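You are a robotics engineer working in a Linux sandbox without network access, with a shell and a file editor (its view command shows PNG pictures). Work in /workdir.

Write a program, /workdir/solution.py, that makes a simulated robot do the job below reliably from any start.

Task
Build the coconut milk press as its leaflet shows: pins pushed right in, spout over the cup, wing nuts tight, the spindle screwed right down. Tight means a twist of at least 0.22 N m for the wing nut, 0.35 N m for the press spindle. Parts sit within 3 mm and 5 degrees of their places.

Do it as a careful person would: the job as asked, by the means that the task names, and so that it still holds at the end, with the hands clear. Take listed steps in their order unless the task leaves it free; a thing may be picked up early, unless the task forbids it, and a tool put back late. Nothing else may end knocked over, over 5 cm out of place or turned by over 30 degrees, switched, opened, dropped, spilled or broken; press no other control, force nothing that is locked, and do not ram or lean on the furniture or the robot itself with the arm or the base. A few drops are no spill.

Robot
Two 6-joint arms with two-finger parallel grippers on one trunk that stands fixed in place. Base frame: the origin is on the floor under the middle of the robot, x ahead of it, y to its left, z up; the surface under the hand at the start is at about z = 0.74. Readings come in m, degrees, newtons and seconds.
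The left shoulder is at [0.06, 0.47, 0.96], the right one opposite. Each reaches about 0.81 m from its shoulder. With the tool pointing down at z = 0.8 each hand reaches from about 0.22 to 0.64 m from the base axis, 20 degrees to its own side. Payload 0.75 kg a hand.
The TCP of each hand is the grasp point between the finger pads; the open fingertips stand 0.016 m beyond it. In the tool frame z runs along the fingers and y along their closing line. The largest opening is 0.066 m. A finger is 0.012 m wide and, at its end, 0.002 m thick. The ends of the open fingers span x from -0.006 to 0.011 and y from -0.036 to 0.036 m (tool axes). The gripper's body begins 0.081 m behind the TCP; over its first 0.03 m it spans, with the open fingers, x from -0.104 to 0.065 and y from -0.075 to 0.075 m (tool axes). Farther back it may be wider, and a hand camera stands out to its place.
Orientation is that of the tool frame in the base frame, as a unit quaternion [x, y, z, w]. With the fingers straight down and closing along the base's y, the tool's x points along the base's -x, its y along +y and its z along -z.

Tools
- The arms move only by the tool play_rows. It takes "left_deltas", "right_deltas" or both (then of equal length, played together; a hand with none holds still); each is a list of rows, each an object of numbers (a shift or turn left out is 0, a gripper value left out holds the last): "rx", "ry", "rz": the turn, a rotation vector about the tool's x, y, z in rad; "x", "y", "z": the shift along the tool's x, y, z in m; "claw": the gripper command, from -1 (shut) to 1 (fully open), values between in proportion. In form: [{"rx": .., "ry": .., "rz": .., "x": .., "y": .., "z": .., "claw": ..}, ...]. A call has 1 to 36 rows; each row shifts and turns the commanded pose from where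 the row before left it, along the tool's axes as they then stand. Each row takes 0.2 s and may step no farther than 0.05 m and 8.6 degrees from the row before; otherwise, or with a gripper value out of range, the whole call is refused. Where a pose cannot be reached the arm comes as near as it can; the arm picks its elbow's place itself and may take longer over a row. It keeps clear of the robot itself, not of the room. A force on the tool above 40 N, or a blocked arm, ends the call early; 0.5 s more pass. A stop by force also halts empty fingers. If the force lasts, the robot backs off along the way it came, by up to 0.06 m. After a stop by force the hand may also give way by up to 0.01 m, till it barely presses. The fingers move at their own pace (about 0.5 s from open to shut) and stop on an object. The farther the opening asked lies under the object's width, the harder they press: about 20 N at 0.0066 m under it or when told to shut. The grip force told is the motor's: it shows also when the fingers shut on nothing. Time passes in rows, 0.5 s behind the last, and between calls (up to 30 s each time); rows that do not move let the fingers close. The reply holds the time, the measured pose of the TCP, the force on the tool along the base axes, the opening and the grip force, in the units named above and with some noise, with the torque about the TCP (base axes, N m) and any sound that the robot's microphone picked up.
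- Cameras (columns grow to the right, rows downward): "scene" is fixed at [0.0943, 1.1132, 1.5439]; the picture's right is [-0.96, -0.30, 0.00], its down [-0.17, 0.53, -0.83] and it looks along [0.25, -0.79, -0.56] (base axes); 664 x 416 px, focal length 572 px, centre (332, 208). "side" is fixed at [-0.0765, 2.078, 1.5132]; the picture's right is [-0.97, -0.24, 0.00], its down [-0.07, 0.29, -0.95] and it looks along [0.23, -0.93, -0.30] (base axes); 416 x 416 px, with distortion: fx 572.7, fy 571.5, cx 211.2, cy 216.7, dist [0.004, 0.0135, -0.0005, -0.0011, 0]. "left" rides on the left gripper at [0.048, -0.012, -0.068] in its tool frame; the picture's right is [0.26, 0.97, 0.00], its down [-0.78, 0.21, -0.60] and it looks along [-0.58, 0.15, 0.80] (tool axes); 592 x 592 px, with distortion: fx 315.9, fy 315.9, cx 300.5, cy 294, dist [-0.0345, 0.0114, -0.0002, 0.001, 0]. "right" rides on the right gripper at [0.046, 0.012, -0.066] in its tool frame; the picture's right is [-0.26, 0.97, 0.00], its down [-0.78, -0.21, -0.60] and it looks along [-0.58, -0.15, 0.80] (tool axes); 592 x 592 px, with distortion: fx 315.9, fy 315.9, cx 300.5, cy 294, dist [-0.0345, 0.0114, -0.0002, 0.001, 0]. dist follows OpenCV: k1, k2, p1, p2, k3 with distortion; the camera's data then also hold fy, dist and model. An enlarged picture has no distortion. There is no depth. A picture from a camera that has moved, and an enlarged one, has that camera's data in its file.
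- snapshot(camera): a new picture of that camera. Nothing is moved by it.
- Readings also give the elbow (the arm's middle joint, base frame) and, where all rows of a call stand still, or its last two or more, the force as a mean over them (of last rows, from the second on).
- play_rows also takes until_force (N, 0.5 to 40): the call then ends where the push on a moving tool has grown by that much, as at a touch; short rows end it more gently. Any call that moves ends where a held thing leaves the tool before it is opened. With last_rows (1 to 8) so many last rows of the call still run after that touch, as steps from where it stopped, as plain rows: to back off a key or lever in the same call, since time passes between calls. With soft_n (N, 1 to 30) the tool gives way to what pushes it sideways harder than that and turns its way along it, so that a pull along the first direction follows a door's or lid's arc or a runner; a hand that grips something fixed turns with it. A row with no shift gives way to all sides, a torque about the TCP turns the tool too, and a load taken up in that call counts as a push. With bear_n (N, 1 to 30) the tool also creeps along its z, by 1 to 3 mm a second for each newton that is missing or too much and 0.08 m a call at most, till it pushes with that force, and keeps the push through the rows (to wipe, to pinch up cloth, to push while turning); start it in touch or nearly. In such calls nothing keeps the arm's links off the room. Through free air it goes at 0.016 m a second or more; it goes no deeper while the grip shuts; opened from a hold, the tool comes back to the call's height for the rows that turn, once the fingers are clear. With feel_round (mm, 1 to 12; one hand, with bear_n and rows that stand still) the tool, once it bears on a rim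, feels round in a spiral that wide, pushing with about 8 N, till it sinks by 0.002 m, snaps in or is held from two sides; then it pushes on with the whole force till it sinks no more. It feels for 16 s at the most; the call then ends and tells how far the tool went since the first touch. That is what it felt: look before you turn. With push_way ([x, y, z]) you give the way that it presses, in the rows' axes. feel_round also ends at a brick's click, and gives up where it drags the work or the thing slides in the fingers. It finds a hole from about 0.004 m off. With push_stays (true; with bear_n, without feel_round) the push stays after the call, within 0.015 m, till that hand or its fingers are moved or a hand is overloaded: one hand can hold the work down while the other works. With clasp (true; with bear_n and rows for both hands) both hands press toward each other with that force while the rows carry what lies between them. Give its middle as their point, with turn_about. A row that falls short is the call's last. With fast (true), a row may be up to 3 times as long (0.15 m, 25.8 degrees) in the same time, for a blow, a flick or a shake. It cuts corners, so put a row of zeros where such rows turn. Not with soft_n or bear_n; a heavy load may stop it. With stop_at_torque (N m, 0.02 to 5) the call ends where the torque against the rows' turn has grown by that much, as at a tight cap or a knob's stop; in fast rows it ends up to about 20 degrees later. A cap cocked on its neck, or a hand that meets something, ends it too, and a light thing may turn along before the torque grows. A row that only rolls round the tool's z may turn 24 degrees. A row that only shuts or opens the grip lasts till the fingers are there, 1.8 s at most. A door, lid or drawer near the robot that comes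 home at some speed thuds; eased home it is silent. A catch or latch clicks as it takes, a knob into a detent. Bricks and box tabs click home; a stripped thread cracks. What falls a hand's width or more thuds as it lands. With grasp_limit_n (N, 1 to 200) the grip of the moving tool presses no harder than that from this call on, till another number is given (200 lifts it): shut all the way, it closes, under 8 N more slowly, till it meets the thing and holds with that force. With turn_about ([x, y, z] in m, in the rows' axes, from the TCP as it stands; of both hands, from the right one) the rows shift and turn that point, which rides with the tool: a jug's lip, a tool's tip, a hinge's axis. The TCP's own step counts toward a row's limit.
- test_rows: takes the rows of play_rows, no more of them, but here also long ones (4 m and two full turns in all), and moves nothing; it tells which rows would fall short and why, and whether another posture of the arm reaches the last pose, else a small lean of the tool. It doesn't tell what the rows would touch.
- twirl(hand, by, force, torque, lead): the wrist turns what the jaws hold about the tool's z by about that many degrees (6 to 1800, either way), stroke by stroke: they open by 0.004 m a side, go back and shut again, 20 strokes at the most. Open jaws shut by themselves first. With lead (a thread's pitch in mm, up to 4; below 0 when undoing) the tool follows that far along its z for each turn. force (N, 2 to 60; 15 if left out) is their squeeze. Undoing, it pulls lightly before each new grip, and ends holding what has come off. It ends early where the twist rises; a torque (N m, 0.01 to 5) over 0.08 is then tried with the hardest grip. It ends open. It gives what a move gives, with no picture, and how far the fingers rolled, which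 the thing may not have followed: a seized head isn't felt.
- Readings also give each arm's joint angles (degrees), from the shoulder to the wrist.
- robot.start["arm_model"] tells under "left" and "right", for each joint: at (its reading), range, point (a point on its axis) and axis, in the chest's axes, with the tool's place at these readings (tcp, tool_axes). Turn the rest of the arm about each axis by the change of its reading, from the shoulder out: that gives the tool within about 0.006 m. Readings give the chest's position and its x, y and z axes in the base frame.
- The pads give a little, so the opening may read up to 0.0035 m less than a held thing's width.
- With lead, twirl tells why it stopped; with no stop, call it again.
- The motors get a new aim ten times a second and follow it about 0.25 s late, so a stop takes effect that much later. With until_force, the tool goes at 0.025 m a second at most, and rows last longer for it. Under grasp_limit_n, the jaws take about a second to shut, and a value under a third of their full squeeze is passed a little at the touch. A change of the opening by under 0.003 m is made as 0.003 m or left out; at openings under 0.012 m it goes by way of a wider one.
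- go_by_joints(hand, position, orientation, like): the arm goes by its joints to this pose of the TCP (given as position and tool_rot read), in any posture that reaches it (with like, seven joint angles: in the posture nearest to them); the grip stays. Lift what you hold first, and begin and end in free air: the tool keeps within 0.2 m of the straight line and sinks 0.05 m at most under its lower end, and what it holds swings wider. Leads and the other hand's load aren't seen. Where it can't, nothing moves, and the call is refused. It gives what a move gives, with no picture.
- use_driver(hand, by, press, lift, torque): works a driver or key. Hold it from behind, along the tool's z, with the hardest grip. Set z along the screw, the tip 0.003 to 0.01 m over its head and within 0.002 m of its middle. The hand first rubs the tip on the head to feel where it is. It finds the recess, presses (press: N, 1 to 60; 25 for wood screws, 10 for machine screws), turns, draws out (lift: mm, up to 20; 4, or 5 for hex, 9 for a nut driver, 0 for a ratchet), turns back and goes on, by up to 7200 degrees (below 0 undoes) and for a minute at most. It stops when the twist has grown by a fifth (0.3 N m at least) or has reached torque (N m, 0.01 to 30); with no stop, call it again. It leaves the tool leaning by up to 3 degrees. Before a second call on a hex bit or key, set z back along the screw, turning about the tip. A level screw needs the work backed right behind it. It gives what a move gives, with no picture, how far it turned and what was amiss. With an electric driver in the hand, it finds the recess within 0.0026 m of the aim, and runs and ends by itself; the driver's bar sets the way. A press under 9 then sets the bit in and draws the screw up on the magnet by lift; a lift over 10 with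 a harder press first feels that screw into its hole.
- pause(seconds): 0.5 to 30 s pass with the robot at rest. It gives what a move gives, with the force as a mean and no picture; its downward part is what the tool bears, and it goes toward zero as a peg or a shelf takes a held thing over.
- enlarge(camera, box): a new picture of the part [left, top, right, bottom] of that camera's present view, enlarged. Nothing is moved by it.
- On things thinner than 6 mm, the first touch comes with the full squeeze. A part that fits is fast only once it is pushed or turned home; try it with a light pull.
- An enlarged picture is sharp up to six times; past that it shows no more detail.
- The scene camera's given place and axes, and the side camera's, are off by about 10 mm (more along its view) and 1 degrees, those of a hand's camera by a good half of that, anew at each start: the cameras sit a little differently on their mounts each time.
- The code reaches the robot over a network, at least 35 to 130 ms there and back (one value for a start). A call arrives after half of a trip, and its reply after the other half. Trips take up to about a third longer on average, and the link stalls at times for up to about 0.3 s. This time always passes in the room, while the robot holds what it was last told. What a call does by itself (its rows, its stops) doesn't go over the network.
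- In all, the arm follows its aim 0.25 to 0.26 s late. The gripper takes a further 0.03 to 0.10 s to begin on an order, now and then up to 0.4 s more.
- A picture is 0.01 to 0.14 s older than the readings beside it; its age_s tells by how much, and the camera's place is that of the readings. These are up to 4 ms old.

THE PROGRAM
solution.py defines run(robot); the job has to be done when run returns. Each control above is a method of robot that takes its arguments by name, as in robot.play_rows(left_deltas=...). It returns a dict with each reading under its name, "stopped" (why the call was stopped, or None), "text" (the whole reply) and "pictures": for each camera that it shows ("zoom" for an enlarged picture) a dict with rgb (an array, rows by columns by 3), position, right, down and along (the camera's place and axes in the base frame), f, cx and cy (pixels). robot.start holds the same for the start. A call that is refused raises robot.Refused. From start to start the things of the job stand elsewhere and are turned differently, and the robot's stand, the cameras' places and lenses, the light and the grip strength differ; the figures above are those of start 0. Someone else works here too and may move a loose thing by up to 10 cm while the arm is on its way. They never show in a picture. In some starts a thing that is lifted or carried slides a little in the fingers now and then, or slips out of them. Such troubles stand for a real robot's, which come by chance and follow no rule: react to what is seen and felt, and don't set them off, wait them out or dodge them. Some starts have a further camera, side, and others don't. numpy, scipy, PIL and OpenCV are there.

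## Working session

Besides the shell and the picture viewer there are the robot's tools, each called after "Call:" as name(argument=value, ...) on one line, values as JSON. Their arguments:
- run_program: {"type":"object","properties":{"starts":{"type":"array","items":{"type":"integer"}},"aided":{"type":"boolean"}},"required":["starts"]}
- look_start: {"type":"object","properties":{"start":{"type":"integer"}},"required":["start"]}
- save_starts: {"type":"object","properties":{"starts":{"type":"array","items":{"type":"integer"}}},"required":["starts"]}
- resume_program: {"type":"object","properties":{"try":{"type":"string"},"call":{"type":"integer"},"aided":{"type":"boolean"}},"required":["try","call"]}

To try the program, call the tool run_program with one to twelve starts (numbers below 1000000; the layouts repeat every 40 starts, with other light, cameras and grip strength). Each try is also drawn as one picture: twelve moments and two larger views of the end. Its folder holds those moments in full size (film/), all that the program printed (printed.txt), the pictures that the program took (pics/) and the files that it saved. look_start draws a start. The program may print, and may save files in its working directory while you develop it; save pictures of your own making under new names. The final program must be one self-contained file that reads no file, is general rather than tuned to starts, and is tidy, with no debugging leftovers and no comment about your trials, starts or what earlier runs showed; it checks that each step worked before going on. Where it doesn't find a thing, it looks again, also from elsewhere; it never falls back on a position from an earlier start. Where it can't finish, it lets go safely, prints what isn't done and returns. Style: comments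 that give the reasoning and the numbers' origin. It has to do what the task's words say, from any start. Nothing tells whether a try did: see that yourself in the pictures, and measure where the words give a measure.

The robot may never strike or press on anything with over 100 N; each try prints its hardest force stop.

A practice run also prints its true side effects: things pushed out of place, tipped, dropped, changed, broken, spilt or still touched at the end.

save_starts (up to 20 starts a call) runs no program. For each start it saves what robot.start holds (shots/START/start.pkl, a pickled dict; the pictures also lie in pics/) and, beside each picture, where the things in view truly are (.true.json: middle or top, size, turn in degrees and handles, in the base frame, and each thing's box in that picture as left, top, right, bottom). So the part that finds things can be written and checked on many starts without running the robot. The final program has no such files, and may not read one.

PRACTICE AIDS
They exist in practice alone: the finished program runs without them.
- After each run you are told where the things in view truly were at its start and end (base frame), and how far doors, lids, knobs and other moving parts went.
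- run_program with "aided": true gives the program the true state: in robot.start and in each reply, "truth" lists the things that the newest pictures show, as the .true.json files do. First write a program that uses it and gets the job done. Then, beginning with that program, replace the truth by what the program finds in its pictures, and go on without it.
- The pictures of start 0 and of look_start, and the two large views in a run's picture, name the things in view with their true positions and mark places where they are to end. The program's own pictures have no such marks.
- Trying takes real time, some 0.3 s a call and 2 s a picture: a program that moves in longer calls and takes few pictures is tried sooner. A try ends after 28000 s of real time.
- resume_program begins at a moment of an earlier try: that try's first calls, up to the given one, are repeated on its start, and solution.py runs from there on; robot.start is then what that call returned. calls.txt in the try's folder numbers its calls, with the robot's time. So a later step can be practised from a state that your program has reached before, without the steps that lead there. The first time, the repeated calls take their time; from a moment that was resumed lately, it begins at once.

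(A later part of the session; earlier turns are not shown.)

```bash
cd /workdir; cat src/20_fit.py src/50_rig.py
```

```text
# ---------------------------------------------------------------- fitting shapes to pictures

class View:
    """An undistorted picture with the camera's pose C, and the things that stand in its way."""

    BINS, SLIDE = 8, 48  # the coarse search: edge directions told apart, pixels of its widest shift

    def __init__(self, picture, C):
        self.rgb, self.C = picture["rgb"], C
        self.f, self.centre = picture["f"], np.array([picture["cx"], picture["cy"]]) - 0.5
        self.limit = np.array(self.rgb.shape[1::-1]) - 1
        self.blinds = []  # (shape, pose, margin)
        self.cache = {}

    @property
    def eye(self):
        return self.C[:3, 3]

    def project(self, points):
        p = (points - self.eye) @ self.C[:3, :3]
        depth = np.maximum(p[..., 2:], 1e-3)
        return self.centre + self.f * p[..., :2] / depth, depth[..., 0]

    def rays(self, uv):
        uv = np.asarray(uv, float)
        return np.concatenate([(uv - self.centre) / self.f, np.ones_like(uv[..., :1])], -1) @ self.C[:3, :3].T

    def on_level(self, uv, z):
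        """Where the lines of sight through these pixels meet the height z."""
        rays = self.rays(uv)
        return self.eye + rays * ((z - self.eye[2]) / np.minimum(rays[..., 2:], -1e-3))

    def sees(self, points, border=3, blinds=()):
        """Which points are in the picture and not hidden; with blinds None, nothing hides."""
        uv, _ = self.project(points)
        seen = ((uv > border) & (uv < self.limit - border)).all(1)
        if blinds is not None and seen.any():
            rays = unit(points[seen] - self.eye)
            axis = unit(rays.mean(0))
            wide = np.arccos(min((rays @ axis).min(), 1))
            for shape, T, margin in itertools.chain(self.blinds, blinds):
                toward = T[:3, :3] @ shape.middle + T[:3, 3] - self.eye
                far = norm(toward)
                if far < shape.size or np.arccos(min(toward @ axis / far, 1)) < wide + np.arcsin(shape.size / far):
                    back = inv(T)
                    seen[seen] = ~shape.hides(carry(back, self.eye), carry(back, points[seen]), margin)
        return seen

    def gradients(self, level=0):
        """Colour gradients of the picture halved so many times, and the size of their noise."""
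        if level not in self.cache:
            image = self.rgb.astype(np.float32)
            for _ in range(level):
                image = cv2.pyrDown(image)
            image = cv2.GaussianBlur(image, (0, 0), 0.6 if level else 0.9)
            gx, gy = (cv2.Sobel(image, cv2.CV_32F, *d, scale=1 / 8) for d in ((1, 0), (0, 1)))
            noise = np.median(norm(gx[::5, ::5], axis=2))
            self.cache[level] = gx, gy, max(float(noise), 0.4)
        return self.cache[level]

    def responses(self, level):
        """For each edge direction a map, 0 to 1, of how clearly such an edge lies near a pixel."""
        if ("responses", level) not in self.cache:
            gx, gy, noise = self.gradients(level)
            xx, xy, yy = (np.einsum("ijk,ijk->ij", a, b) for a, b in ((gx, gx), (gx, gy), (gy, gy)))
            power = np.sqrt((xx - yy) ** 2 + 4 * xy ** 2) + 1e-6
            strength = np.sqrt(power)
            # Dividing by the surroundings' strength thins wide edges and mutes busy textures.
            clear = power / (power + (2.5 * noise + 1) ** 2 + 0.7 * cv2.blur(strength, (7, 7)) ** 2)
            c, s = (xx - yy) / power, 2 * xy / power
            maps = []
            for a in np.arange(self.BINS) * 2 * np.pi / self.BINS:
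                agree = np.maximum(c * np.float32(np.cos(a)) + s * np.float32(np.sin(a)), 0)
                maps.append(cv2.dilate(clear * agree * agree, cv2.getStructuringElement(cv2.MORPH_CROSS, (3, 3))))
            pad = 2 * self.SLIDE + 2  # outside the picture nothing is known
            self.cache["responses", level] = np.pad(maps, ((0, 0), (pad, pad), (pad, pad)), constant_values=0.25)
        return self.cache["responses", level]

    def slide(self, uv, normals, level, half):
        """The mean response to these edge samples, shifted by up to half (x, y) pixels of a level."""
        windows = np.lib.stride_tricks.sliding_window_view(self.responses(level), tuple(2 * half[::-1] + 1), (1, 2))
        bins = np.round(np.arctan2(normals[:, 1], normals[:, 0]) / np.pi * self.BINS).astype(int) % self.BINS
        at = np.clip(np.round(uv / 2 ** level) + 2 * self.SLIDE + 2 - half, 0, np.array(windows.shape[2:0:-1]) - 1).astype(int)
        return windows[bins, at[:, 1], at[:, 0]].mean(0)

    def edges_across(self, uv, normals, reach, level=0):
        """Up to four edges that cross each search line: offsets (full-size pixels) and clearness."""
        gx, gy, noise = self.gradients(level)
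        scale = 2 ** level
        steps = np.arange(-int(reach / scale) - 2, int(reach / scale) + 3, dtype=np.float32)
        grid = (uv[:, None] / scale + steps[:, None] * normals[:, None]).astype(np.float32)
        nx, ny = normals.T.astype(np.float32)[..., None, None]
        across = along = 0
        for side in (-1.5, 0, 1.5):
            at = grid + np.float32(side) * np.concatenate([-ny, nx], 2)
            a, b = (cv2.remap(g, at, None, cv2.INTER_LINEAR) for g in (gx, gy))
            across, along = across + (a * nx + b * ny) / 3, along + (b * nx - a * ny) / 3
        g, slant = norm(across, axis=2), norm(along, axis=2)[:, 1:-1]
        before, here, after = g[:, :-2], g[:, 1:-1], g[:, 2:]
        peak = (here > before) & (here >= after) & (slant < 0.5 * here)
        clear = peak * here ** 2 / (here ** 2 + (3 * noise + 0.6) ** 2)
        offsets = steps[1:-1] + 0.5 * (after - before) / np.maximum(2 * here - before - after, 1e-6) * peak
        best = np.argsort(-clear, 1)[:, :4]
        return np.take_along_axis(offsets, best, 1) * scale, np.take_along_axis(clear, best, 1)


class Trace:
    """The edges of a shape at pose T as a view would show them."""

    def __init__(self, view, shape, T, blinds=(), most=500):
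        points, seen = shape.edges_from(carry(inv(T), view.eye))
        points = carry(T, points)
        whole = max(seen.sum(), 1)
        seen[seen] = view.sees(points[seen], blinds=blinds)
        self.share = seen.sum() / whole
        index = np.flatnonzero(seen)
        if len(index) > most:
            index = index[np.linspace(0, len(index) - 1, most).astype(int)]
        uv, depth = view.project(points[index])
        along = view.project(points[index] + 1e-4 * shape.tangents[index] @ T[:3, :3].T)[0] - uv
        # An edge that points at the camera has no direction in the picture.
        keep = norm(along, axis=1) * depth / view.f > 0.2e-4
        self.index, self.uv, self.depth = index[keep], uv[keep], depth[keep]
        self.points, self.normals = points[self.index], unit(along[keep] @ [[0, 1], [-1, 0]])
        self.blur = shape.blur[self.index] * view.f / self.depth
        # Pixels across the edge for each metre that the sample moves, then for each unit of pose.
        off_axis = ((self.uv - view.centre) * self.normals).sum(1) / view.f
        self.slope = np.column_stack([self.normals, -off_axis]) @ view.C[:3, :3].T * (view.f / self.depth)[:, None]
        self.J = np.hstack([self.slope, cross(self.points - carry(T, shape.middle), self.slope)])

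    def __len__(self):
        return len(self.index)


class Fit:
    """A pose with its covariance (about the shape's middle), and how well the picture bears it
    out: score is the share of the expected edges that were found, share the part that was in view."""

    def __init__(self, T, cov, score=0.0, share=0.0, surprise=0.0):
        self.T, self.cov, self.score, self.share, self.surprise = T, cov, score, share, surprise

    @property
    def merit(self):
        return self.score - 0.004 * self.surprise


def assign(offsets, clear, expected, width):
    """Each sample's likeliest edge offset, and the chance that it has found its edge at all."""
    w = clear * np.exp(-0.5 * ((offsets - expected[:, None]) / width[:, None]) ** 2)
    sharp = w ** 3 + 1e-30
    return (sharp * offsets).sum(1) / sharp.sum(1), w.max(1)


def refine(view, shape, T, prior, blinds=(), reach=6.0):
    """Pull the shape's edges onto the picture's, from T on, weighing them against the prior Fit."""
    firm = np.linalg.inv(prior.cov)
    reaches = [reach * 0.5 ** k for k in range(4) if reach * 0.5 ** k > 4] + [3.5, 2.5]
    for reach in reaches:
        trace = Trace(view, shape, T, blinds, 500 if reach < 3 else 250)
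        if len(trace) < 12:
            return Fit(prior.T, prior.cov)
        offsets, clear = view.edges_across(trace.uv, trace.normals, reach + 2, int(reach > 9))
        away = change(prior.T, T, shape.middle)
        step = np.zeros(6)
        for width in (0.6 * reach, 0.45 * reach, 0.35 * reach):
            width = np.hypot(width, trace.blur)
            target, found = assign(offsets, clear, trace.J @ step, width)
            # Neighbouring samples share their errors, so they count as at most 60 of their own.
            weight = found / width ** 2 * min(1, 60 / len(trace))
            information = firm + trace.J.T @ (trace.J * weight[:, None])
            step = np.linalg.solve(information, trace.J.T @ (weight * target) - firm @ away)
        T = nudged(T, step, carry(T, shape.middle))
    found = assign(offsets, clear, trace.J @ step, np.hypot(1.3, trace.blur))[1]
    away += step
    return Fit(T, np.linalg.inv(information), found.sum() / (len(trace) + 4), trace.share, away @ firm @ away)


def scan(view, shape, prior, blinds=(), tries=40, keep=3):
    """Coarse search: poses drawn from the prior are each slid over the picture.
    Gives the best few as (response, pose, pixels of the search grid)."""
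    trace = Trace(view, shape, prior.T, blinds, 120)
    if len(trace) < 12:
        return []
    middle = carry(prior.T, shape.middle)
    arms = trace.points - middle
    basis = np.eye(6) * 1e-5
    moves = (view.project(trace.points + basis[:, None, :3] + cross(basis[:, None, 3:], arms))[0] - trace.uv) / 1e-5
    slide = moves.mean(1).T
    slide_cov = slide @ prior.cov @ slide.T
    gain = prior.cov @ slide.T @ np.linalg.inv(slide_cov)
    draws = np.random.default_rng(0).standard_normal((tries, 6)) @ np.linalg.cholesky(prior.cov).T * 1.2
    draws[0] = 0
    draws -= draws @ slide.T @ gain.T  # what is left once the slide is taken out
    warps = np.einsum("kp,pnd->knd", draws, moves)
    width = 3 * np.sqrt(np.diag(slide_cov))
    level = int(np.clip(np.log2(max(np.sqrt((warps ** 2).mean()) / 2.5, width.max() / 24, 1)) + 0.5, 0, 3))
    scale = 2 ** level
    half = np.minimum(np.ceil(width / scale), view.SLIDE).astype(int)
    grid = np.stack(np.meshgrid(*(np.arange(-h, h + 1) for h in half)), -1) * scale
    far = np.einsum("ijd,de,ije->ij", grid, np.linalg.inv(slide_cov), grid)
    results = []
    for draw, warp in zip(draws, warps):
        response = view.slide(trace.uv + warp, trace.normals, level, half) - 0.004 * far
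        best = np.unravel_index(response.argmax(), response.shape)
        results.append((response[best], draw + gain @ grid[best], warp + grid[best]))
    results.sort(key=lambda r: -r[0])
    chosen = []
    for r in results:
        if len(chosen) < keep and all(np.abs(r[2] - c[2]).mean() > scale for c in chosen):
            chosen.append(r)
    return [(response, nudged(prior.T, step, middle), scale) for response, step, _ in chosen]


def locate(view, shape, priors, blinds=(), tries=40, keep=3):
    """The best fit of a shape in a view, starting from one or more prior Fits."""
    starts = [(*s, prior) for prior in priors for s in scan(view, shape, prior, blinds, tries, keep)]
    starts.sort(key=lambda s: -s[0])
    fits = [refine(view, shape, T, prior, blinds, 3.5 * scale + 1.5) for _, T, scale, prior in starts[:keep + len(priors) // 4]]
    return max(fits, key=lambda f: f.merit, default=Fit(priors[0].T, priors[0].cov))


# ---------------------------------------------------------------- both arms in the room

MARGIN = 0.025  # room kept on the way; the arm cuts corners by less than that


class Rig:
    """Both arms, the things that they know of, and safe ways between those."""

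    def __init__(self, robot):
        self.robot = robot
        self.arms = [Arm(self, name) for name in HANDS]
        self.things = [obstacle("robot's platform", -500, 175, -800, 800, 0, 840)]

    def call(self, method, **arguments):
        try:
            reply = getattr(self.robot, method)(**arguments)
        except self.robot.Refused as refusal:
            raise Trouble(f"{method} was refused: {refusal}") from None
        if method != "enlarge":
            for arm in self.arms:
                arm.read(reply)
        return reply

    def other(self, arm):
        return self.arms[arm is self.arms[0]]

    def standing(self, skip=()):
        return [t for t in self.things if t not in skip and t.anchor not in self.arms]

    def top(self, points, inset=0.0):
        """Height of the level top under each point: the table's, a board's or the base plate's."""
        points = np.asarray(points)
        heights = np.full(points.shape[:-1], TABLE)
        for thing in self.things:
            if thing.kind in TOPS:
                low, high, height = TOPS[thing.kind]
                local = carry(inv(thing.T), points)[..., :2]
                heights[((local > low + inset) & (local < high - inset)).all(-1)] = TABLE + height
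        return heights

    def room(self, balls, skip=(), arm=None):
        """The least gap, 40 mm at most, that each set of balls leaves to the table, to the standing
        things and, if an arm is named, to that arm."""
        centres, radii = balls[..., :3].reshape(-1, 3), balls[..., 3].ravel()
        gap = np.minimum(centres[:, 2] - TABLE, radii + 0.04)
        for thing in self.standing(skip):
            T = thing.T
            corners = carry(T, thing.shape.corners)
            near = np.flatnonzero(centres[:, 2] - gap < corners[:, 2].max())
            outside = np.maximum(corners.min(0) - centres[near], centres[near] - corners.max(0)).max(1)
            near = near[outside < gap[near]]
            if len(near):
                gap[near] = np.minimum(gap[near], thing.shape.gap((centres[near] - T[:3, 3]) @ T[:3, :3]))
        if arm:
            others = arm.balls()
            others = others[others[:, 3] > 0.008]
            others = np.vstack([others, [*arm.T[:3, 3], 0.02 + arm.width / 2]])
            # The robot keeps its arms farther apart than they need to be.
            gap = np.minimum(gap, (cdist(centres, others[:, :3]) - others[:, 3]).min(1) - 0.015)
        return (gap - radii).reshape(balls.shape[:-1]).min(-1)

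    def route(self, arm, goal, margin=MARGIN):
        """Corners of a way, straight in the joints, on which the arm keeps a margin."""
        start, other = arm.q, self.other(arm)
        ends = arm.chain(np.array([start, goal])).T[:, :3, 3]
        end_room = self.room(arm.balls(np.array([start, goal])), arm=other)
        if end_room[1] < 0:
            return None

        def raised(q):
            """Fifteen stops near a posture: above it, nearer the shoulder, and back along the tool."""
            T = arm.chain(q).T
            inward = unit((arm.shoulder - T[:3, 3]) * [1, 1, 0])
            ways = [up * Z + back * inward for up in (0.04, 0.09, 0.15, 0.24) for back in (0, 0.05, 0.12)]
            return arm.posture([moved(T, way) for way in ways + [-back * T[:3, 2] for back in (0.04, 0.08, 0.13)]])

        stops = np.vstack([start, goal, raised(start), raised(goal), raised((start + goal) / 2), self.rest(arm)])
        good = np.flatnonzero(np.isfinite(strain(stops[2:]))) + 2
        firsts, lasts = good[good < 17], good[(good >= 17) & (good < 32)]
        ways = [(0, 1)] + [(0, i, 1) for i in good] + [(0, i, j, 1) for i in good for j in good if i < 17 <= j or j < 32 <= i and j >= 17]
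        ways += [(0, i, len(stops) - 1, j, 1) for i in firsts for j in lasts]

        @functools.cache
        def length(i, j):
            return np.abs((stops[i] - stops[j]) * [0.5, 0.5, 0.4, 0.2, 0.2, 0.12]).sum() + 0.05

        @functools.cache
        def free(i, j):
            path = np.linspace(stops[i], stops[j], int(length(i, j) / 0.025) + 2)
            far = norm(arm.chain(path).T[:, None, :3, 3] - ends, axis=2)
            # The margin tapers off toward ends that lie nearer than that to something.
            need = np.minimum(margin, (end_room - 2 * MM + 0.15 * far).min(1))
            return np.isfinite(strain(path[1:-1])[far[1:-1, 0] > 0.05]).all() and (self.room(arm.balls(path), arm=other) >= need).all()

        for way in sorted(ways, key=lambda way: sum(map(length, way, way[1:]))):
            if all(map(free, way, way[1:])):
                return stops[list(way)]
        return None

    def rest(self, arm):
        """The posture in which an arm is out of the other's way: high up on its own side."""
        return arm.posture(frame(-Z + 0.3 * X, Y, (0.33, 0.47 * arm.side, 1.1)))

    def travel(self, arm, goal, make_way=True):
        if arm.adrift:
            arm.take_aim()
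        corners, step = self.route(arm, goal), 0.035
        if corners is None and make_way:
            self.park(self.other(arm))
            corners = self.route(arm, goal)
        if corners is None:  # slower, it cuts corners less
            corners, step = self.route(arm, goal, MARGIN / 3), 0.012
        if corners is None:
            raise Trouble(f"the {arm.name} arm has no free way")
        arm.run(*(np.linspace(a, b, 30) for a, b in zip(corners, corners[1:])), step=step)

    def park(self, arm):
        if np.abs(arm.q - self.rest(arm)).max() > 5 * DEG:
            self.travel(arm, self.rest(arm), make_way=False)
```

```bash
cd /workdir; cat src/55_eyes.py; 
```

```text
# ---------------------------------------------------------------- looking and measuring

SIGHT = unit([-0.24, 0, 0.97])  # the middle of what a hand's camera sees beside its fingers (tool axes)


class Eyes:
    """Aims the hand cameras, calibrates the arms by them, and measures where things are."""

    def __init__(self, rig):
        self.rig = rig
        self.sightings = []  # (arm, readings, pose in the camera, covariance, spell), of the base
        self.drawn = []
        self.spell = 0       # counts the places where the base has stood

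    def look(self, arm, point=None, radius=0.0):
        """An undistorted picture of the ball round a point, or of the camera's whole view."""
        whole = View(arm.lens, arm.T @ arm.mount)
        size = whole.limit[0] + 1
        middle, side = np.full(2, size / 2), size
        if point is not None:
            middle, depth = whole.project(point)
            side = np.clip(2 * radius * whole.f * norm(point - whole.eye) / depth ** 2, size / 6, size)
        corner = np.clip(middle - side / 2, 0, size - side)
        reply = self.rig.call("enlarge", camera=arm.name, box=[int(v) for v in (*corner, *(corner + side))])
        picture = reply["pictures"]["zoom"]
        # The arm may have crept on since its last reading; the picture tells where it is now.
        q = joints_for(arm.shoulder, told_place(picture) @ inv(arm.told_mount))
        if np.abs(q - arm.q).max() < 2 * DEG:
            arm.q = q
        view = View(picture, arm.T @ arm.mount)
        view.arm, view.q = arm, arm.q
        view.blinds = arm.blinds()[:1] + self.rig.other(arm).blinds()
        return view

    def blinds(self, thing):
        """The things that may hide this one."""
        return [(t.shape, t.T, -0.3 * MM) for t in self.rig.things if t is not thing and t.kind.balls is not None]

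    def unhidden(self, arm, q, things, point, radius):
        """The least share of each thing's edges near the point that the camera would see."""
        view = View(arm.lens, arm.chain(q).T @ arm.mount)
        view.blinds = arm.blinds(q)[:1] + self.rig.other(arm).blinds()
        shares = []
        for thing in things:
            points, seen = thing.shape.edges_from(carry(inv(thing.T), view.eye))
            points = carry(thing.T, points[seen])
            points = points[norm(points - point, axis=1) < radius][::3]
            shares.append(view.sees(points, blinds=self.blinds(thing)).sum() / (len(points) + 1))
        return min(shares, default=1.0)

    def watch(self, arms, point, radius, distance, slope, things=(), dislike=None):
        """Take a picture of the ball round a point, from about this distance and slope (degrees
        over the table), with whichever arm does that best. dislike(arm, postures, directions
        toward the camera) adds to the cost of the viewpoints."""
        rig, options = self.rig, []
        slopes, headings, fars = np.array(list(itertools.product(
            np.arange(15, 90, 12) * DEG, np.arange(0, 360, 15) * DEG, (0.8, 1, 1.3, 1.7, 2.2)))).T
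        toward = np.column_stack([np.cos(slopes) * np.cos(headings), np.cos(slopes) * np.sin(headings), np.sin(slopes)])
        rolls = spin(np.arange(8) * np.pi / 4, 0, 1) @ frame(SIGHT, Y)[:3, :3].T
        R = (spin(headings, 0, 1) @ spin(-np.pi / 2 - slopes, 2, 0))[:, None] @ rolls
        for arm in arms:
            T = np.tile(np.eye(4), R.shape[:2] + (1, 1))
            T[..., :3, :3] = R
            T[..., :3, 3] = (point + toward * (distance * fars)[:, None])[:, None] - R @ arm.mount[:3, 3]
            q = arm.posture(T)
            cost = (0.4 * strain(q) + np.nan_to_num(np.abs(q - arm.q) @ [0.3, 0.3, 0.2, 0.15, 0.15, 0.1])
                    + (1.5 * np.abs(np.log(fars)) + ((slopes / DEG - slope) / 30) ** 2)[:, None])
            if dislike:
                cost = cost + np.nan_to_num(dislike(arm, q, toward[:, None]))
            # A first sieve: the fingertips, the rail's ends and the case on the gripper's back.
            outposts = np.array([[0, 0, 0, 15], [0, 70, -94, 15], [0, -70, -94, 15], [-78, 0, -127, 31]]) * MM
            cost[rig.room(placed(T, outposts), arm=rig.other(arm)) < MARGIN] = np.inf
            best = np.arange(len(q)), cost.argmin(1)  # one roll for each place of the camera
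            q, cost = q[best], cost[best]
            order = [i for i in np.argsort(cost)[:100] if np.isfinite(cost[i])]
            if order:
                clear = rig.room(arm.balls(q[order]), arm=rig.other(arm)) > MARGIN
                options += [(cost[i], arm, q[i]) for i, ok in zip(order, clear) if ok]
            eye = (arm.T @ arm.mount)[:3, 3]
            if angle(point - eye, arm.T[:3, :3] @ SIGHT) + np.arctan2(radius, norm(point - eye)) < 22 * DEG:
                # It may as well stay where it is.
                cost = 1.5 * abs(np.log(norm(point - eye) / distance)) + ((90 - angle(eye - point, Z) / DEG - slope) / 30) ** 2
                options.append((cost - 0.3 + (dislike(arm, arm.q, unit(eye - point)) if dislike else 0), arm, None))
        rated = []
        for cost, arm, q in sorted(options, key=lambda o: o[0])[:60]:
            if len(rated) >= 3 and cost > sorted(r[0] for r in rated)[0]:
                break
            rated.append((cost + 5 * (1 - self.unhidden(arm, q, things, point, radius)), arm, q))
        for _, arm, q in sorted(rated, key=lambda r: r[0])[:6]:
            if q is None or rig.route(arm, q) is not None:
                if q is not None:
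                    rig.travel(arm, q)
                return self.look(arm, point, radius)
        raise Trouble("no camera can be brought to look there")

    def find_mount(self, arm):
        """The camera sits differently on its mount each time; the fingers in its picture tell how."""
        arm.grip(WIDEST)
        view = self.look(arm)
        view.C, view.blinds = arm.mount, []
        prior, fingers = Fit(np.eye(4), spread(6, 0.6)), fingers_shape(arm.opening)
        fit = refine(view, fingers, locate(view, fingers, [prior], tries=150, keep=6).T, prior, reach=8)
        if fit.score > 0.5:
            arm.mount = inv(fit.T) @ arm.mount
        arm.first_mount = arm.mount

    def sighted(self, view, fit):
        """Note where the base shows in a view, and fit the arms' errors to all such notes."""
        eye = lever(carry(fit.T, BASE.shape.middle) - view.eye)
        cov = fit.cov + eye @ spread(0.4, 0.15) @ eye.T  # what the arm's model leaves unexplained
        self.sightings.append((view.arm, view.q, inv(view.C) @ fit.T, cov, self.spell))
        return self.calibrate()

    def calibrate(self):
        """Least squares for each arm's joint offsets, sag and camera mount, and for the places of the
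        base, which lies flat on the table. Gives its last place and how ill the last note fits."""
        arms, middle = self.rig.arms, BASE.shape.middle
        # Spreads before any picture: offsets, sag for each N m, the mount after find_mount.
        spreads = np.r_[np.array([1.5, 1.5, 1.5, 3, 3, 3]) * DEG, np.array([1e-3, 0.1, 0.1, 1e-3, 0.5, 1e-3]) * DEG,
                        [0.4 * MM] * 3, [0.2 * DEG] * 3]
        spreads = np.r_[spreads, spreads, np.full(3 * (self.spell + 1), 10.0)]
        x, places = np.zeros(len(spreads)), {}
        for _ in range(7):
            for arm, own in zip(arms, x[:36].reshape(2, 18)):
                arm.offsets, arm.sag, arm.mount = own[:6], own[6:12], arm.first_mount @ pose(rot(own[15:]), own[12:15])
            information, pull = np.diag(spreads ** -2.0), -x / spreads ** 2
            for arm, q, seen, cov, spell in self.sightings:
                chain = arm.chain(q)
                C = chain.T @ arm.mount
                T = C @ seen
                if spell not in places:
                    places[spell] = pose(rot(heading(T[:3, 0]) * Z), (*T[:2, 3], TABLE))
                miss = change(T, places[spell], middle)
                J, i, j = np.zeros((6, len(x))), 18 * arms.index(arm), 36 + 3 * spell
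                joints = chain.jacobian(carry(T, middle))
                J[:, i:i + 18] = np.hstack([joints, joints * chain.load(),
                                            lever(carry(T, middle) - C[:3, 3]) @ np.kron(np.eye(2), C[:3, :3])])
                J[[0, 1, 5], [j, j + 1, j + 2]] = -1
                weight = np.linalg.inv(cov)
                misfit = miss @ weight @ miss
                weight /= 1 + misfit / 30 * (_ > 2)  # a wrong note must not bend the rest
                information += J.T @ weight @ J
                pull += J.T @ weight @ miss
            step = np.linalg.solve(information, pull)
            x[:36] += step[:36]
            for spell, T in places.items():
                dx, dy, yaw = step[36 + 3 * spell:][:3]
                places[spell] = nudged(T, np.array([dx, dy, 0, 0, 0, yaw]), carry(T, middle))
        self.doubt = np.linalg.inv(information)
        return places[self.spell], misfit

    def camera_doubt(self, view):
        """Covariance of a view's pose, about its eye, as far as the calibration has got."""
        arm, chain = view.arm, view.arm.chain(view.q)
        joints, i = chain.jacobian(view.eye), 18 * self.rig.arms.index(arm)
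        J = np.hstack([joints, joints * chain.load(), np.kron(np.eye(2), view.C[:3, :3])])
        return J @ self.doubt[i:i + 18, i:i + 18] @ J.T + spread(0.7, 0.2)


class Gauge:
    """A Kalman filter for the poses of a few things near a point, fed with pictures.

    The working arm is taken as exact, so that what is left of its error goes into the poses of the
    things that it is to reach. Each picture adds its camera's pose as a further unknown.
    """

    def __init__(self, eyes, arm, point, doubts):
        """doubts gives a covariance for each thing, relative to its anchor; anchors come first."""
        self.eyes, self.arm, self.point, self.things = eyes, arm, point, list(doubts)
        self.scores = {thing: 0.0 for thing in doubts}
        inherits = np.eye(len(doubts))
        for i, thing in enumerate(doubts):
            while isinstance(thing := thing.anchor, Thing):
                inherits[i] += [t is thing for t in doubts]
        A = np.kron(inherits, np.eye(6)) @ block_diag(*(lever(point - thing.middle) for thing in doubts))
        self.first = self.P = A @ block_diag(*doubts.values()) @ A.T

    def take(self, view):
        to_point = lever(self.point - view.eye)
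        camera = spread(0.3, 0.08) if view.arm is self.arm else spread(2, 0.4)
        P = block_diag(self.P, to_point @ camera @ to_point.T)
        for i, thing in enumerate(self.things):
            H = np.kron(np.eye(len(self.things) + 1)[i] - np.eye(len(self.things) + 1)[-1], np.eye(6))
            H = lever(thing.middle - self.point) @ H
            prior = Fit(thing.T, H @ P @ H.T)
            fit = locate(view, thing.shape, [prior], self.eyes.blinds(thing), tries=60)
            if fit.score < 0.55 * thing.kind.clarity:  # it may have moved since the last picture
                own = np.zeros_like(P)
                own[6 * i:6 * i + 6, 6 * i:6 * i + 6] = self.first[6 * i:6 * i + 6, 6 * i:6 * i + 6] * 2
                wider = Fit(thing.T, H @ (P + own) @ H.T)
                other = locate(view, thing.shape, [wider], self.eyes.blinds(thing), tries=120, keep=5)
                if other.score > max(fit.score + 0.1, 0.55 * thing.kind.clarity):
                    P, prior, fit = P + own, wider, other
            score = fit.score / thing.kind.clarity
            print('      v%d %s %s %.2f share %.2f' % (view.n, view.arm.name, thing.name, score, fit.share), change(prior.T, fit.T, thing.shape.middle) / np.repeat([MM, DEG], 3))
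            self.eyes.drawn.append((view, thing.shape, inv(view.C) @ fit.T))
            if score < 0.45:
                continue
            self.scores[thing] = max(self.scores[thing], score)
            # The shapes are true to about 0.1 mm, which blurs above all the distance got from them.
            sight = (thing.middle - view.eye) * (0.002 + 0.1 * MM / thing.shape.size)
            floor = spread(0.1, 0.1) + block_diag(np.outer(sight, sight), np.zeros((3, 3)))
            firm, firmer = np.linalg.inv(prior.cov), np.linalg.inv(fit.cov)
            soften = np.linalg.inv(np.eye(6) + (firmer - firm) @ floor)
            cov = np.linalg.inv(firm + soften @ (firmer - firm))
            gain = P @ H.T @ firm
            steps = (gain @ cov @ soften @ firmer @ change(prior.T, fit.T, thing.shape.middle)).reshape(-1, 6)
            P = P + gain @ (cov - prior.cov) @ gain.T
            for other, T in zip(self.things, [nudged(t.T, step, self.point) for t, step in zip(self.things, steps)]):
                other.T = T
            view.C = nudged(view.C, steps[-1], self.point)
        self.P = P[:-6, :-6]

    def doubt(self, a, b, way):
        """The largest standard deviation of a's place against b's, and its direction. Along the
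        direction 'way' it counts half."""
        H = np.kron([(t is a) - (t is b) for t in self.things], np.eye(6))[:3]
        H = (np.eye(3) - 0.5 * np.outer(way, way)) @ H
        values, vectors = np.linalg.eigh(H @ self.P @ H.T)
        return np.sqrt(values[-1]), vectors[:, -1]

    def narrow(self, a, b, way, radius, enough, arms):
        """Take pictures across the direction of most doubt till a's place against b's is known."""
        for _ in range(3):
            doubt, direction = self.doubt(a, b, way)
            print('     doubt %.2f' % (doubt / MM), direction)
            if doubt < enough:
                break
            self.take(self.eyes.watch(arms, self.point, radius, 0.22 + radius, 35, [a, b],
                                      lambda arm, q, toward: 4 * (toward @ direction) ** 2 + 3 * np.maximum(toward @ way + 0.2, 0)))
        return self.doubt(a, b, way)[0]
```

```bash
cd /workdir; cat src/60_find.py src/70_plan.py
```

```text
# ---------------------------------------------------------------- finding things

# Merits of a fit: beyond doubt even from afar, and good enough in a close-up.
SURE, LIKELY = 0.72, 0.55


def colour_mask(view, colour):
    """Red paint and brass lie on opposite sides of the wood's hue, whatever the brightness."""
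    if "hue" not in view.cache:
        r, g, b = cv2.GaussianBlur(view.rgb.astype(np.float32), (0, 0), 1.2).transpose(2, 0, 1) + 8
        hue = 1.3 * (r - g) / (r + g) - (g - b) / (g + b)
        view.cache["hue"] = hue - np.clip(np.median(hue), -0.06, 0.06)  # takes out a colour cast
    return view.cache["hue"] > 0.2 if colour == "red" else view.cache["hue"] < -0.12


def patches(view, colour, height):
    """Patches of a colour, largest first, as (area in square metres, place if it lies at this height)."""
    mask = cv2.morphologyEx(colour_mask(view, colour).astype(np.uint8), cv2.MORPH_CLOSE, np.ones((5, 5), np.uint8))
    _, _, stats, centres = cv2.connectedComponentsWithStats(mask)
    places = view.on_level(centres[1:], height)
    areas = stats[1:, cv2.CC_STAT_AREA] * (view.project(places)[1] / view.f) ** 2
    return sorted(zip(areas, places), key=lambda p: -p[0])


def lying(kind, rest, yaw, place):
    """The pose of a part in one of its rests, with its middle over a place on a level top."""
    T = turn(Z, yaw) @ rest
    return moved(T, place - carry(T, kind.shape.middle) * [1, 1, 0])


class Finder:
    """Finds the base, the boards and the loose parts, wherever they are."""

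    def __init__(self, rig, eyes):
        self.rig, self.eyes = rig, eyes
        self.base = None

    def first_sight(self):
        """The base is the largest red thing on the table. The arms aren't calibrated yet."""
        left, right = self.rig.arms
        for arm, y in ((left, 0.05), (right, -0.05), (left, 0.25), (right, -0.25)):
            place = np.array([0.48, y, TABLE])
            for radius in (0.5, 0.18):
                view = self.eyes.watch([arm], place, radius, 0.42, 60)
                found = [p for area, p in patches(view, "red", TABLE + 0.02) if area > 0.01 and 0.2 < p[0] < 0.8]
                if not found:
                    break
                place = found[0] - 0.02 * Z
            else:
                priors = [Fit(lying(BASE, np.eye(4), yaw, place), spread((10, 10, 15), (3, 3, 7)))
                          for yaw in np.arange(0, 360, 20) * DEG]
                fit = locate(view, BASE.shape, priors, tries=60)
                fit = refine(view, BASE.shape, fit.T, Fit(fit.T, spread(20, 5)))
                print('first', fit.score)
                if fit.score > 0.55:
                    self.base = Thing(BASE, self.eyes.sighted(view, fit)[0])
                    self.rig.things.append(self.base)
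                    return
        raise Trouble("the base is nowhere to be seen")

    def calibrate(self, arm, off=3.0):
        """Look at the base, which may be so many mm off, from one more posture unlike those before."""
        eyes, base = self.eyes, self.base
        before = np.array([s[1] for s in eyes.sightings if s[0] is arm]).reshape(-1, 6)

        def dislike(_, q, toward):
            novelty = norm((q[..., None, :] - before) * [1, 1, 1, 1, 1, 0.5], axis=-1).min(-1, initial=1.4)
            return -1.5 * novelty + np.maximum(np.abs(q[..., 3]) - 1.5, 0)

        view = eyes.watch([arm], base.middle, 0.15, 0.33, 55, [base], dislike)
        across = lever(base.middle - view.eye)
        prior = Fit(base.T, across @ eyes.camera_doubt(view) @ across.T + spread((off, off, 1), (0.3, 0.3, off / 2)))
        fit = locate(view, BASE.shape, [prior], eyes.blinds(base), tries=100, keep=4)
        fit = refine(view, BASE.shape, fit.T, Fit(fit.T, spread(20, 5)), eyes.blinds(base))
        print(arm.name, 'score %.2f' % fit.score, change(prior.T, fit.T, BASE.shape.middle) / np.repeat([MM, DEG], 3))
        if fit.score > LIKELY:
            base.T, misfit = eyes.sighted(view, fit)
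        return fit.score > LIKELY

    def grounded(self, kind, T, eye):
        """The pose T slid along the line of sight till the part lies on what is under it."""
        corners = carry(T, kind.shape.corners)
        gap = (corners[:, 2] - self.rig.top(corners, 3 * MM)).min()
        sight = carry(T, kind.shape.middle) - eye
        return moved(T, sight * gap / -min(sight[2], -0.3 * norm(sight)))

    def pin_down(self, view, kind, T, blinds, off=3.0, turned_by=6.0, tries=30):
        """Fit a loose thing near the pose T, which is so many mm and degrees in doubt. Parts may
        lean on the edge of a board, so their tilt is left open too."""
        shape, lean = kind.shape, 6.0 if kind in PARTS else 0.4
        for again in (False, True):
            prior = Fit(T, spread((off, off, 2 if again else 4), (lean, lean, turned_by)))
            fit = refine(view, shape, T, prior, blinds, 4) if again else locate(view, shape, [prior], blinds, tries)
            T = self.grounded(kind, fit.T, view.eye) if kind in PARTS else pose(rot(heading(fit.T[:3, 0]) * Z), (*fit.T[:2, 3], TABLE))
        if kind not in PARTS:
            fit.T = T
        if kind.colour:  # edges alone are too little to go by
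            inside = carry(fit.T, kind.paint)
            u, v = np.round(view.project(inside[view.sees(inside, blinds=blinds)])[0]).astype(int).T
            fit.score *= min(1, 0.5 + colour_mask(view, kind.colour)[v, u].sum() / (len(u) + 0.1))
        fit.eye, fit.score = view.eye, fit.score / kind.clarity
        return fit

    def hits(self, view, kind, rests, places, reach):
        """Coarse search: each rest at each yaw is slid over the picture round each place.
        Gives the best response and pose for each place and rest."""
        shape, hits = kind.shape, []
        for place in places:
            zoom = view.f / view.project(place)[1]
            level = int(np.clip(np.log2(shape.size * zoom / 14), 0, 3))
            half = np.full(2, min(int(reach * zoom / 2 ** level) + 1, view.SLIDE))
            for rest in rests:
                period = 360 // len(kind.symmetries) if abs(rest[2, 2]) > 0.99 else 360
                best = (0, None)
                yaws = np.arange(0, period, 15 if shape.size < 0.05 or period < 20 else 7.5)
                for yaw in (np.arange(-30, 31, 5) if kind is LEAFLET else yaws) * DEG:  # that faces the robot
                    T = lying(kind, rest, yaw, place)
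                    trace = Trace(view, shape, T, None, 80)
                    if trace.share > 0.3 and len(trace) > 12:
                        response = view.slide(trace.uv, trace.normals, level, half)
                        if response.max() > best[0]:
                            middle = carry(T, shape.middle)
                            step = (np.array(np.unravel_index(response.argmax(), response.shape))[::-1] - half) * 2 ** level
                            best = response.max(), moved(T, view.on_level(view.project(middle)[0] + step, middle[2]) - middle)
                if best[0]:
                    hits.append(best)
        return sorted(hits, key=lambda hit: -hit[0])

    def guesses(self, view, kind, thorough, near=None):
        """Likely poses of a kind in a view, or only near a place. Unless the search is thorough,
        only the usual rests are tried, and only where the kind's colour shows."""
        size = kind.shape.size
        reach = float(np.clip(0.9 * size, 0.03, 0.06))
        if near is not None:
            places, reach = np.array([near]), 0.015
        elif kind.colour and not thorough:
            places = [p for area, p in patches(view, kind.colour, TABLE + 0.012) if 0.06 < area / size ** 2 < 4]
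            places, reach = np.reshape(places, (-1, 3)), min(0.5 * size, 0.04)
        else:
            places = np.array([(x, y, TABLE) for x in np.arange(0.24, 0.92, 1.4 * reach) for y in np.arange(-0.7, 0.7, 1.4 * reach)])
        leaflet = [(t.shape, t.T, -5 * MM) for t in self.found(LEAFLET)]
        places = places[view.sees(places + 0.01 * Z, blinds=leaflet) & (places[:, 0] > (0.6 if kind is LEAFLET else 0.2))]
        rests = [np.eye(4)]
        if kind in PARTS:
            places[:, 2] = self.rig.top(places)
            heights = np.array([carry(rest, kind.weight)[2] for rest in kind.rests])
            if thorough or not kind.stands:
                rests = [r for r, height in zip(kind.rests, heights) if thorough or height < 1.6 * heights.min()]
        if kind is POST:  # it stands only in a holder
            rests = [rest for rest in rests if abs(rest[2, 2]) < 0.5]
        poses = [T for _, T in self.hits(view, kind, rests, places, reach) if not self.taken(kind, T, view.eye)]
        poses = poses[:4 * kind.count + 2 * len(rests)]
        for board in self.found(FRAME_BOARD):
            for holder in HOLDERS.get(kind, []):
                fits = [refine(view, kind.shape, board.T @ T, Fit(board.T @ T, spread(3, (1, 1, 4))), reach=10) for T in holder]
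                poses += [fit.T for fit in sorted(fits, key=lambda fit: -fit.score)[:2] if fit.score > 0.3]
        return poses

    def found(self, kind):
        return [t for t in self.rig.things if t.kind is kind]

    def taken(self, kind, T, eye):
        """Whether a thing so placed would be in a known one, or is just that one seen amiss."""
        if kind not in PARTS:
            return any(norm(t.middle - carry(T, kind.shape.middle)) < 0.18 for t in self.rig.things if t.kind in TOPS)
        points = carry(T, 0.8 * kind.balls[:, :3] + 0.2 * kind.shape.middle)
        covered = np.zeros(len(points), bool)
        for thing in self.rig.things:
            if thing.kind in (*PARTS, LEAFLET) and norm(thing.middle - points[0]) < 2 * kind.shape.size + thing.shape.size + 0.1:
                back = inv(thing.T)
                if (thing.shape.gap(carry(back, points)) < -1.5 * MM).mean() > 0.15:
                    return True
                covered |= thing.shape.hides(carry(back, eye), carry(back, points + 0.03 * unit(points - eye)), 1.5 * MM)
        return covered.mean() > 0.6

    def leads(self, view, kind, thorough, near=None):
        """Fits of a kind in a view, the best first."""
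        blinds = self.eyes.blinds(None)
        fits = [self.pin_down(view, kind, T, blinds, 3 + 20 * kind.shape.size) for T in self.guesses(view, kind, thorough, near)]
        return sorted((fit for fit in fits if fit.share > 0.5), key=lambda fit: -fit.merit)

    def close_up(self, kind, T, arms=None):
        """Look closely at where a part is thought to be; gives the best fit there."""
        guess = Thing(kind, T)
        view = self.eyes.watch(arms or self.rig.arms, guess.middle, guess.shape.size + 0.02, 0.17 + guess.shape.size, 60, [guess])
        fits = [self.pin_down(view, kind, T, self.eyes.blinds(None), 4, tries=60)]
        if fits[0].merit < SURE or kind is NUT:  # a nut's rests look alike from afar
            fits += self.leads(view, kind, not kind.stands, guess.middle)[:1]
        return max(fits, key=lambda fit: fit.merit)

    def search(self, views, kind, thorough=False):
        """Add what is missing of a kind to the known things, if the views show it."""
        def adopt(fit):
            if self.missing([kind]) and not self.taken(kind, fit.T, fit.eye):
                self.rig.things.append(Thing(kind, fit.T))

        leads = []
        for view in views:
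            if self.missing([kind]):
                t0 = time.time()
                leads += (new := self.leads(view, kind, thorough))
                print(kind.name, '%.1fs' % (time.time() - t0), [(round(float(f.merit), 2), (carry(f.T, kind.shape.middle) * 1e3).astype(int).tolist()) for f in new[:4]])
                for fit in new:
                    if fit.merit > SURE:
                        adopt(fit)
        tried = []
        for fit in sorted(leads, key=lambda fit: -fit.merit):
            middle = carry(fit.T, kind.shape.middle)
            if (self.missing([kind]) and fit.merit > 0.45 and len(tried) <= kind.count
                    and all(norm(middle - p) > 0.02 for p in tried) and not self.taken(kind, fit.T, fit.eye)):
                tried.append(middle)
                fit = self.close_up(kind, fit.T) if kind in PARTS else fit
                print('  close', kind.name, round(fit.merit, 2))
                if fit.merit > LIKELY:
                    adopt(fit)

    def missing(self, kinds):
        return [kind for kind in kinds if len(self.found(kind)) < kind.count]

    def tour(self, places, radius, slope):
        return [self.eyes.watch([self.rig.arms[y < 0]], np.array([x, y, TABLE]), radius, 0.5, slope) for x, y in places]

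    def find(self, kinds, near=None):
        """Search the table, ever more closely and from other sides, till all of these kinds are found."""
        fine = [(0.36, 0.42), (0.62, 0.42), (0.6, 0.18), (0.36, 0.16), (0.36, -0.12), (0.6, -0.14), (0.6, -0.4), (0.36, -0.4)]
        rounds = [([(0.47, 0.32), (0.47, -0.27)], 0.26, 65, False), (fine, 0.18, 75, False), ([], 0, 0, True), (fine, 0.18, 50, True)]
        if near is not None:
            rounds.insert(0, ([near[:2]], 0.16, 70, True))
        views = []
        for places, radius, slope, thorough in rounds:
            if self.missing(kinds):
                views = self.tour(places, radius, slope) or views
                for kind in kinds:
                    self.search(views, kind, thorough)
        return not self.missing(kinds)

    def survey(self):
        """Calibrate the arms and find everything. Till then the arms keep above the tallest part
        (a post on its board) and above the leaflet, which stands at the back."""
        rig = self.rig
        unknown = [obstacle("table's load", 180, 1000, -900, 900, 0, 920), obstacle("table's back", 620, 1000, -900, 900, 0, 1010)]
        rig.things += unknown
        for arm in rig.arms:
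            self.eyes.find_mount(arm)
        self.first_sight()
        for arm in rig.arms * 4:
            self.calibrate(arm)
        for arm in rig.arms:
            if self.missing([LEAFLET]):
                self.search([self.eyes.watch([arm], np.array([0.78, self.base.middle[1], 0.87]), 0.3, 0.6, 45)], LEAFLET)
        self.find((FRAME_BOARD, BASKET_BOARD, *PARTS))
        rig.things.remove(unknown[0])
        if self.found(LEAFLET):
            rig.things.remove(unknown[1])


# ---------------------------------------------------------------- choosing holds

HOVER = 0.045  # the open hand waits this far behind a hold, where its camera sees the part


class Seat:
    """A place in the press. place() gives the part's pose there, and any of so many turns about
    its z will do. It goes in along 'way', with its point 'tip' first (part's frame, mm), for the
    last 'depth' mm. The guides are the things that it has to meet; it stays with the first.
    A part with a thread is turned by 'twist' before it is let go."""

    def __init__(self, name, kind, place, guides, depth, turns=None, tip=(0, 0, 0), way=-Z, radius=0.05, twist=0.0, force=6.0):
        self.name, self.kind, self.place, self.guides = name, kind, place, guides
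        self.depth, self.tip, self.way, self.radius, self.twist = depth * MM, np.array(tip) * MM, way, radius, twist
        self.force = force
        self.turns = kind.symmetries if turns is None else np.array([turn(Z, 2 * np.pi * k / turns) for k in range(turns)])


class Spot:
    """Poses of a part (n, 4, 4) at which a hand is to take or leave it, with the way that the part
    comes out from there. Tells what each bite costs there, for either arm."""

    def __init__(self, rig, thing, poses, out=0.03 * Z, twist=0.0):
        self.rig, self.thing, self.poses, self.out, self.twist = rig, thing, poses, out, twist
        self.checked = {}

    def stations(self, G):
        """The tool's poses on the way to and from the holds G: with the part, then without."""
        turned_on = [around(G, self.poses[0][:3, 3], -Z * a) for a in np.linspace(0, self.twist, 4)[1:] if a]
        last = turned_on[-1] if turned_on else G
        return np.stack([moved(G, self.out), G, *turned_on, last @ shift(z=-0.4 * HOVER), last @ shift(z=-HOVER)], -3)

    def bounds(self, arm, grips):
        """The cost of reach alone, for each pose (rows) and grip (columns)."""
        q = arm.posture(self.stations(self.poses[:, None] @ grips), rough=True)
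        jumps = np.nan_to_num(np.abs(np.diff(q, axis=-2))).max((-1, -2)) > np.pi  # past a joint's stop
        return np.where(jumps, np.inf, strain(q).max(-1) + 0.15 * np.nan_to_num(np.abs(q[..., 1, 3])))

    def best(self, arm, grip, opening, bounds):
        """The least whole cost of a grip, and the pose that it belongs to."""
        order = [i for i in np.argsort(bounds)[:8] if np.isfinite(bounds[i])]
        if not order:
            return np.inf, None
        T = self.stations(self.poses[order] @ grip)
        balls = np.concatenate([arm.chain(arm.posture(T, rough=True)).balls(), placed(T, hand_balls(opening))], -2)
        stout = balls[0, 0, :, 3] > 14 * MM  # the hand's body needs more room than its fingers
        fingers, body = (self.rig.room(balls[:, :, part], skip=[self.thing]).min(1) for part in (~stout, stout))
        tight = np.clip(1 - fingers / (8 * MM), 0, 1) ** 2 + 2 * np.clip(1 - body / (18 * MM), 0, 1) ** 2
        cost = np.where((fingers > 0.5 * MM) & (body > 2 * MM), bounds[order] + tight, np.inf)
        return cost.min(), self.poses[order[cost.argmin()]]


class Plan:
    """Take a part, which lies at the pose 'start', with this arm and bite, and leave it at 'end'."""

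    def __init__(self, cost, arm=None, bite=None, start=None, end=None):
        self.cost, self.arm, self.bite, self.start, self.end = cost, arm, bite, start, end


class Planner:
    def __init__(self, rig):
        self.rig = rig

    def source(self, thing, T=None):
        """Where a part is taken from. One that stands in a hole comes out along its axis."""
        T, out = thing.T if T is None else T, 0.03 * Z
        if thing.kind in (POST, SPINDLE, PLUNGER) and T[2, 2] > 0.9:
            sunk = self.rig.room(placed(T, np.array([[0, 0, z, 0] for z in np.arange(5, 70, 5) * MM])), skip=[thing])
            out = T[:3, 2] * (0.075 if sunk < 0.015 else 0.03)
        return Spot(self.rig, thing, T @ thing.kind.symmetries, out)

    def target(self, thing, seat):
        T = seat.place()
        return Spot(self.rig, thing, T @ seat.turns, -T[:3, :3] @ seat.way * (seat.depth + 0.014), seat.twist)

    def move(self, source, target, arms=None, bites=None, limit=np.inf):
        """The cheapest way to take a part from one Spot to another in one hold."""
        bites = bites or source.thing.kind.bites
        grips, penalties = np.array([b.G for b in bites]), np.array([b.penalty for b in bites])
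        plan = Plan(limit)
        for arm in arms or self.rig.arms:
            here, there = source.bounds(arm, grips), target.bounds(arm, grips)
            least = here.min(0) + there.min(0) + penalties
            for i in np.argsort(least):
                if least[i] >= plan.cost:
                    break
                first, start = source.best(arm, grips[i], bites[i].opening, here[:, i])
                if first + there[:, i].min() + penalties[i] < plan.cost:
                    second, end = target.best(arm, grips[i], bites[i].opening, there[:, i])
                    if first + second + penalties[i] < plan.cost:
                        plan = Plan(first + second + penalties[i], arm, bites[i], start, end)
        return plan

    def usable(self, spot):
        """For each arm, the bites that work at a Spot, and what they cost."""
        bites = spot.thing.kind.bites
        usable = {}
        for arm in self.rig.arms:
            bounds = spot.bounds(arm, np.array([b.G for b in bites]))
            costs = [spot.best(arm, b.G, b.opening, bounds[:, i])[0] + b.penalty for i, b in enumerate(bites)]
            usable[arm] = [(costs[i], bites[i]) for i in np.argsort(costs)[:40] if np.isfinite(costs[i])]
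        return usable

    def free_places(self, thing, keep_off=None):
        """Poses in which a part can be put down: flat on one top, and well clear of the rest.
        The table is sure to be there only between the boards' outer edges."""
        rig, kind = self.rig, thing.kind
        corners = np.vstack([carry(t.T, t.shape.corners) for t in rig.things if t.kind in TOPS])
        heights = np.array([carry(rest, kind.weight)[2] for rest in kind.rests])
        rests = kind.rests[:1] if kind.stands and kind is not POST else [r for r, h in zip(kind.rests, heights) if h < 1.1 * heights.min()]
        rim = (kind.shape.size + 0.01) * np.array([level(a) for a in np.arange(12) * np.pi / 6] + [0 * X])
        places = []
        for x, y in itertools.product(*(np.arange(a, b, 0.03) for a, b in zip(corners.min(0)[:2], corners.max(0)[:2]))):
            tops = rig.top([x, y, 0] + rim)
            ball = np.array([[x, y, tops[0] + kind.shape.size + 0.02, kind.shape.size + 0.015]])
            low = np.column_stack([[x, y, tops[0] + 0.004] + rim * 1.3, np.zeros(len(rim))])
            if np.ptp(tops) == 0 and rig.room(np.vstack([ball, low]), skip=[thing]) > 0.003 and not (keep_off and keep_off(np.array([x, y, 0]))):
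                places.append(np.array([x, y, tops[0]]))
        random = np.random.default_rng(0)
        return [lying(kind, rests[random.integers(len(rests))], random.uniform(0, 2 * np.pi), places[random.integers(len(places))])
                for _ in range(400 if places else 0)]

    def detour(self, source, target=None, keep_off=None):
        """Where no one hold will do: the cheapest way to put the part down so that it can be taken
        anew to the target. With no target, any easy place nearby will do."""
        thing = source.thing
        ends = [self.usable(spot) for spot in (source, target) if spot]
        rated = []
        for T in self.free_places(thing, keep_off):
            spot = self.source(thing, T)
            costs = [min([np.min(spot.bounds(arm, np.array([b.G for _, b in usable])).min(0) + [c for c, _ in usable])
                          for arm, usable in end.items() if usable], default=np.inf) for end in ends]
            rated.append((sum(costs) + norm(T[:3, 3] - thing.T[:3, 3]) + norm(T[:3, 3] - (target or source).poses[0][:3, 3]), spot))
        best = Plan(np.inf)
        for least, spot in sorted(rated, key=lambda r: r[0])[:25]:
            if least < best.cost + 0.5:
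                plan = self.move(source, spot, bites=[b for usable in ends[0].values() for _, b in usable])
                if plan.arm and target:
                    plan.cost += self.move(spot, target, bites=[b for usable in ends[1].values() for _, b in usable]).cost
                best = min(best, plan, key=lambda p: p.cost)
        return best
```

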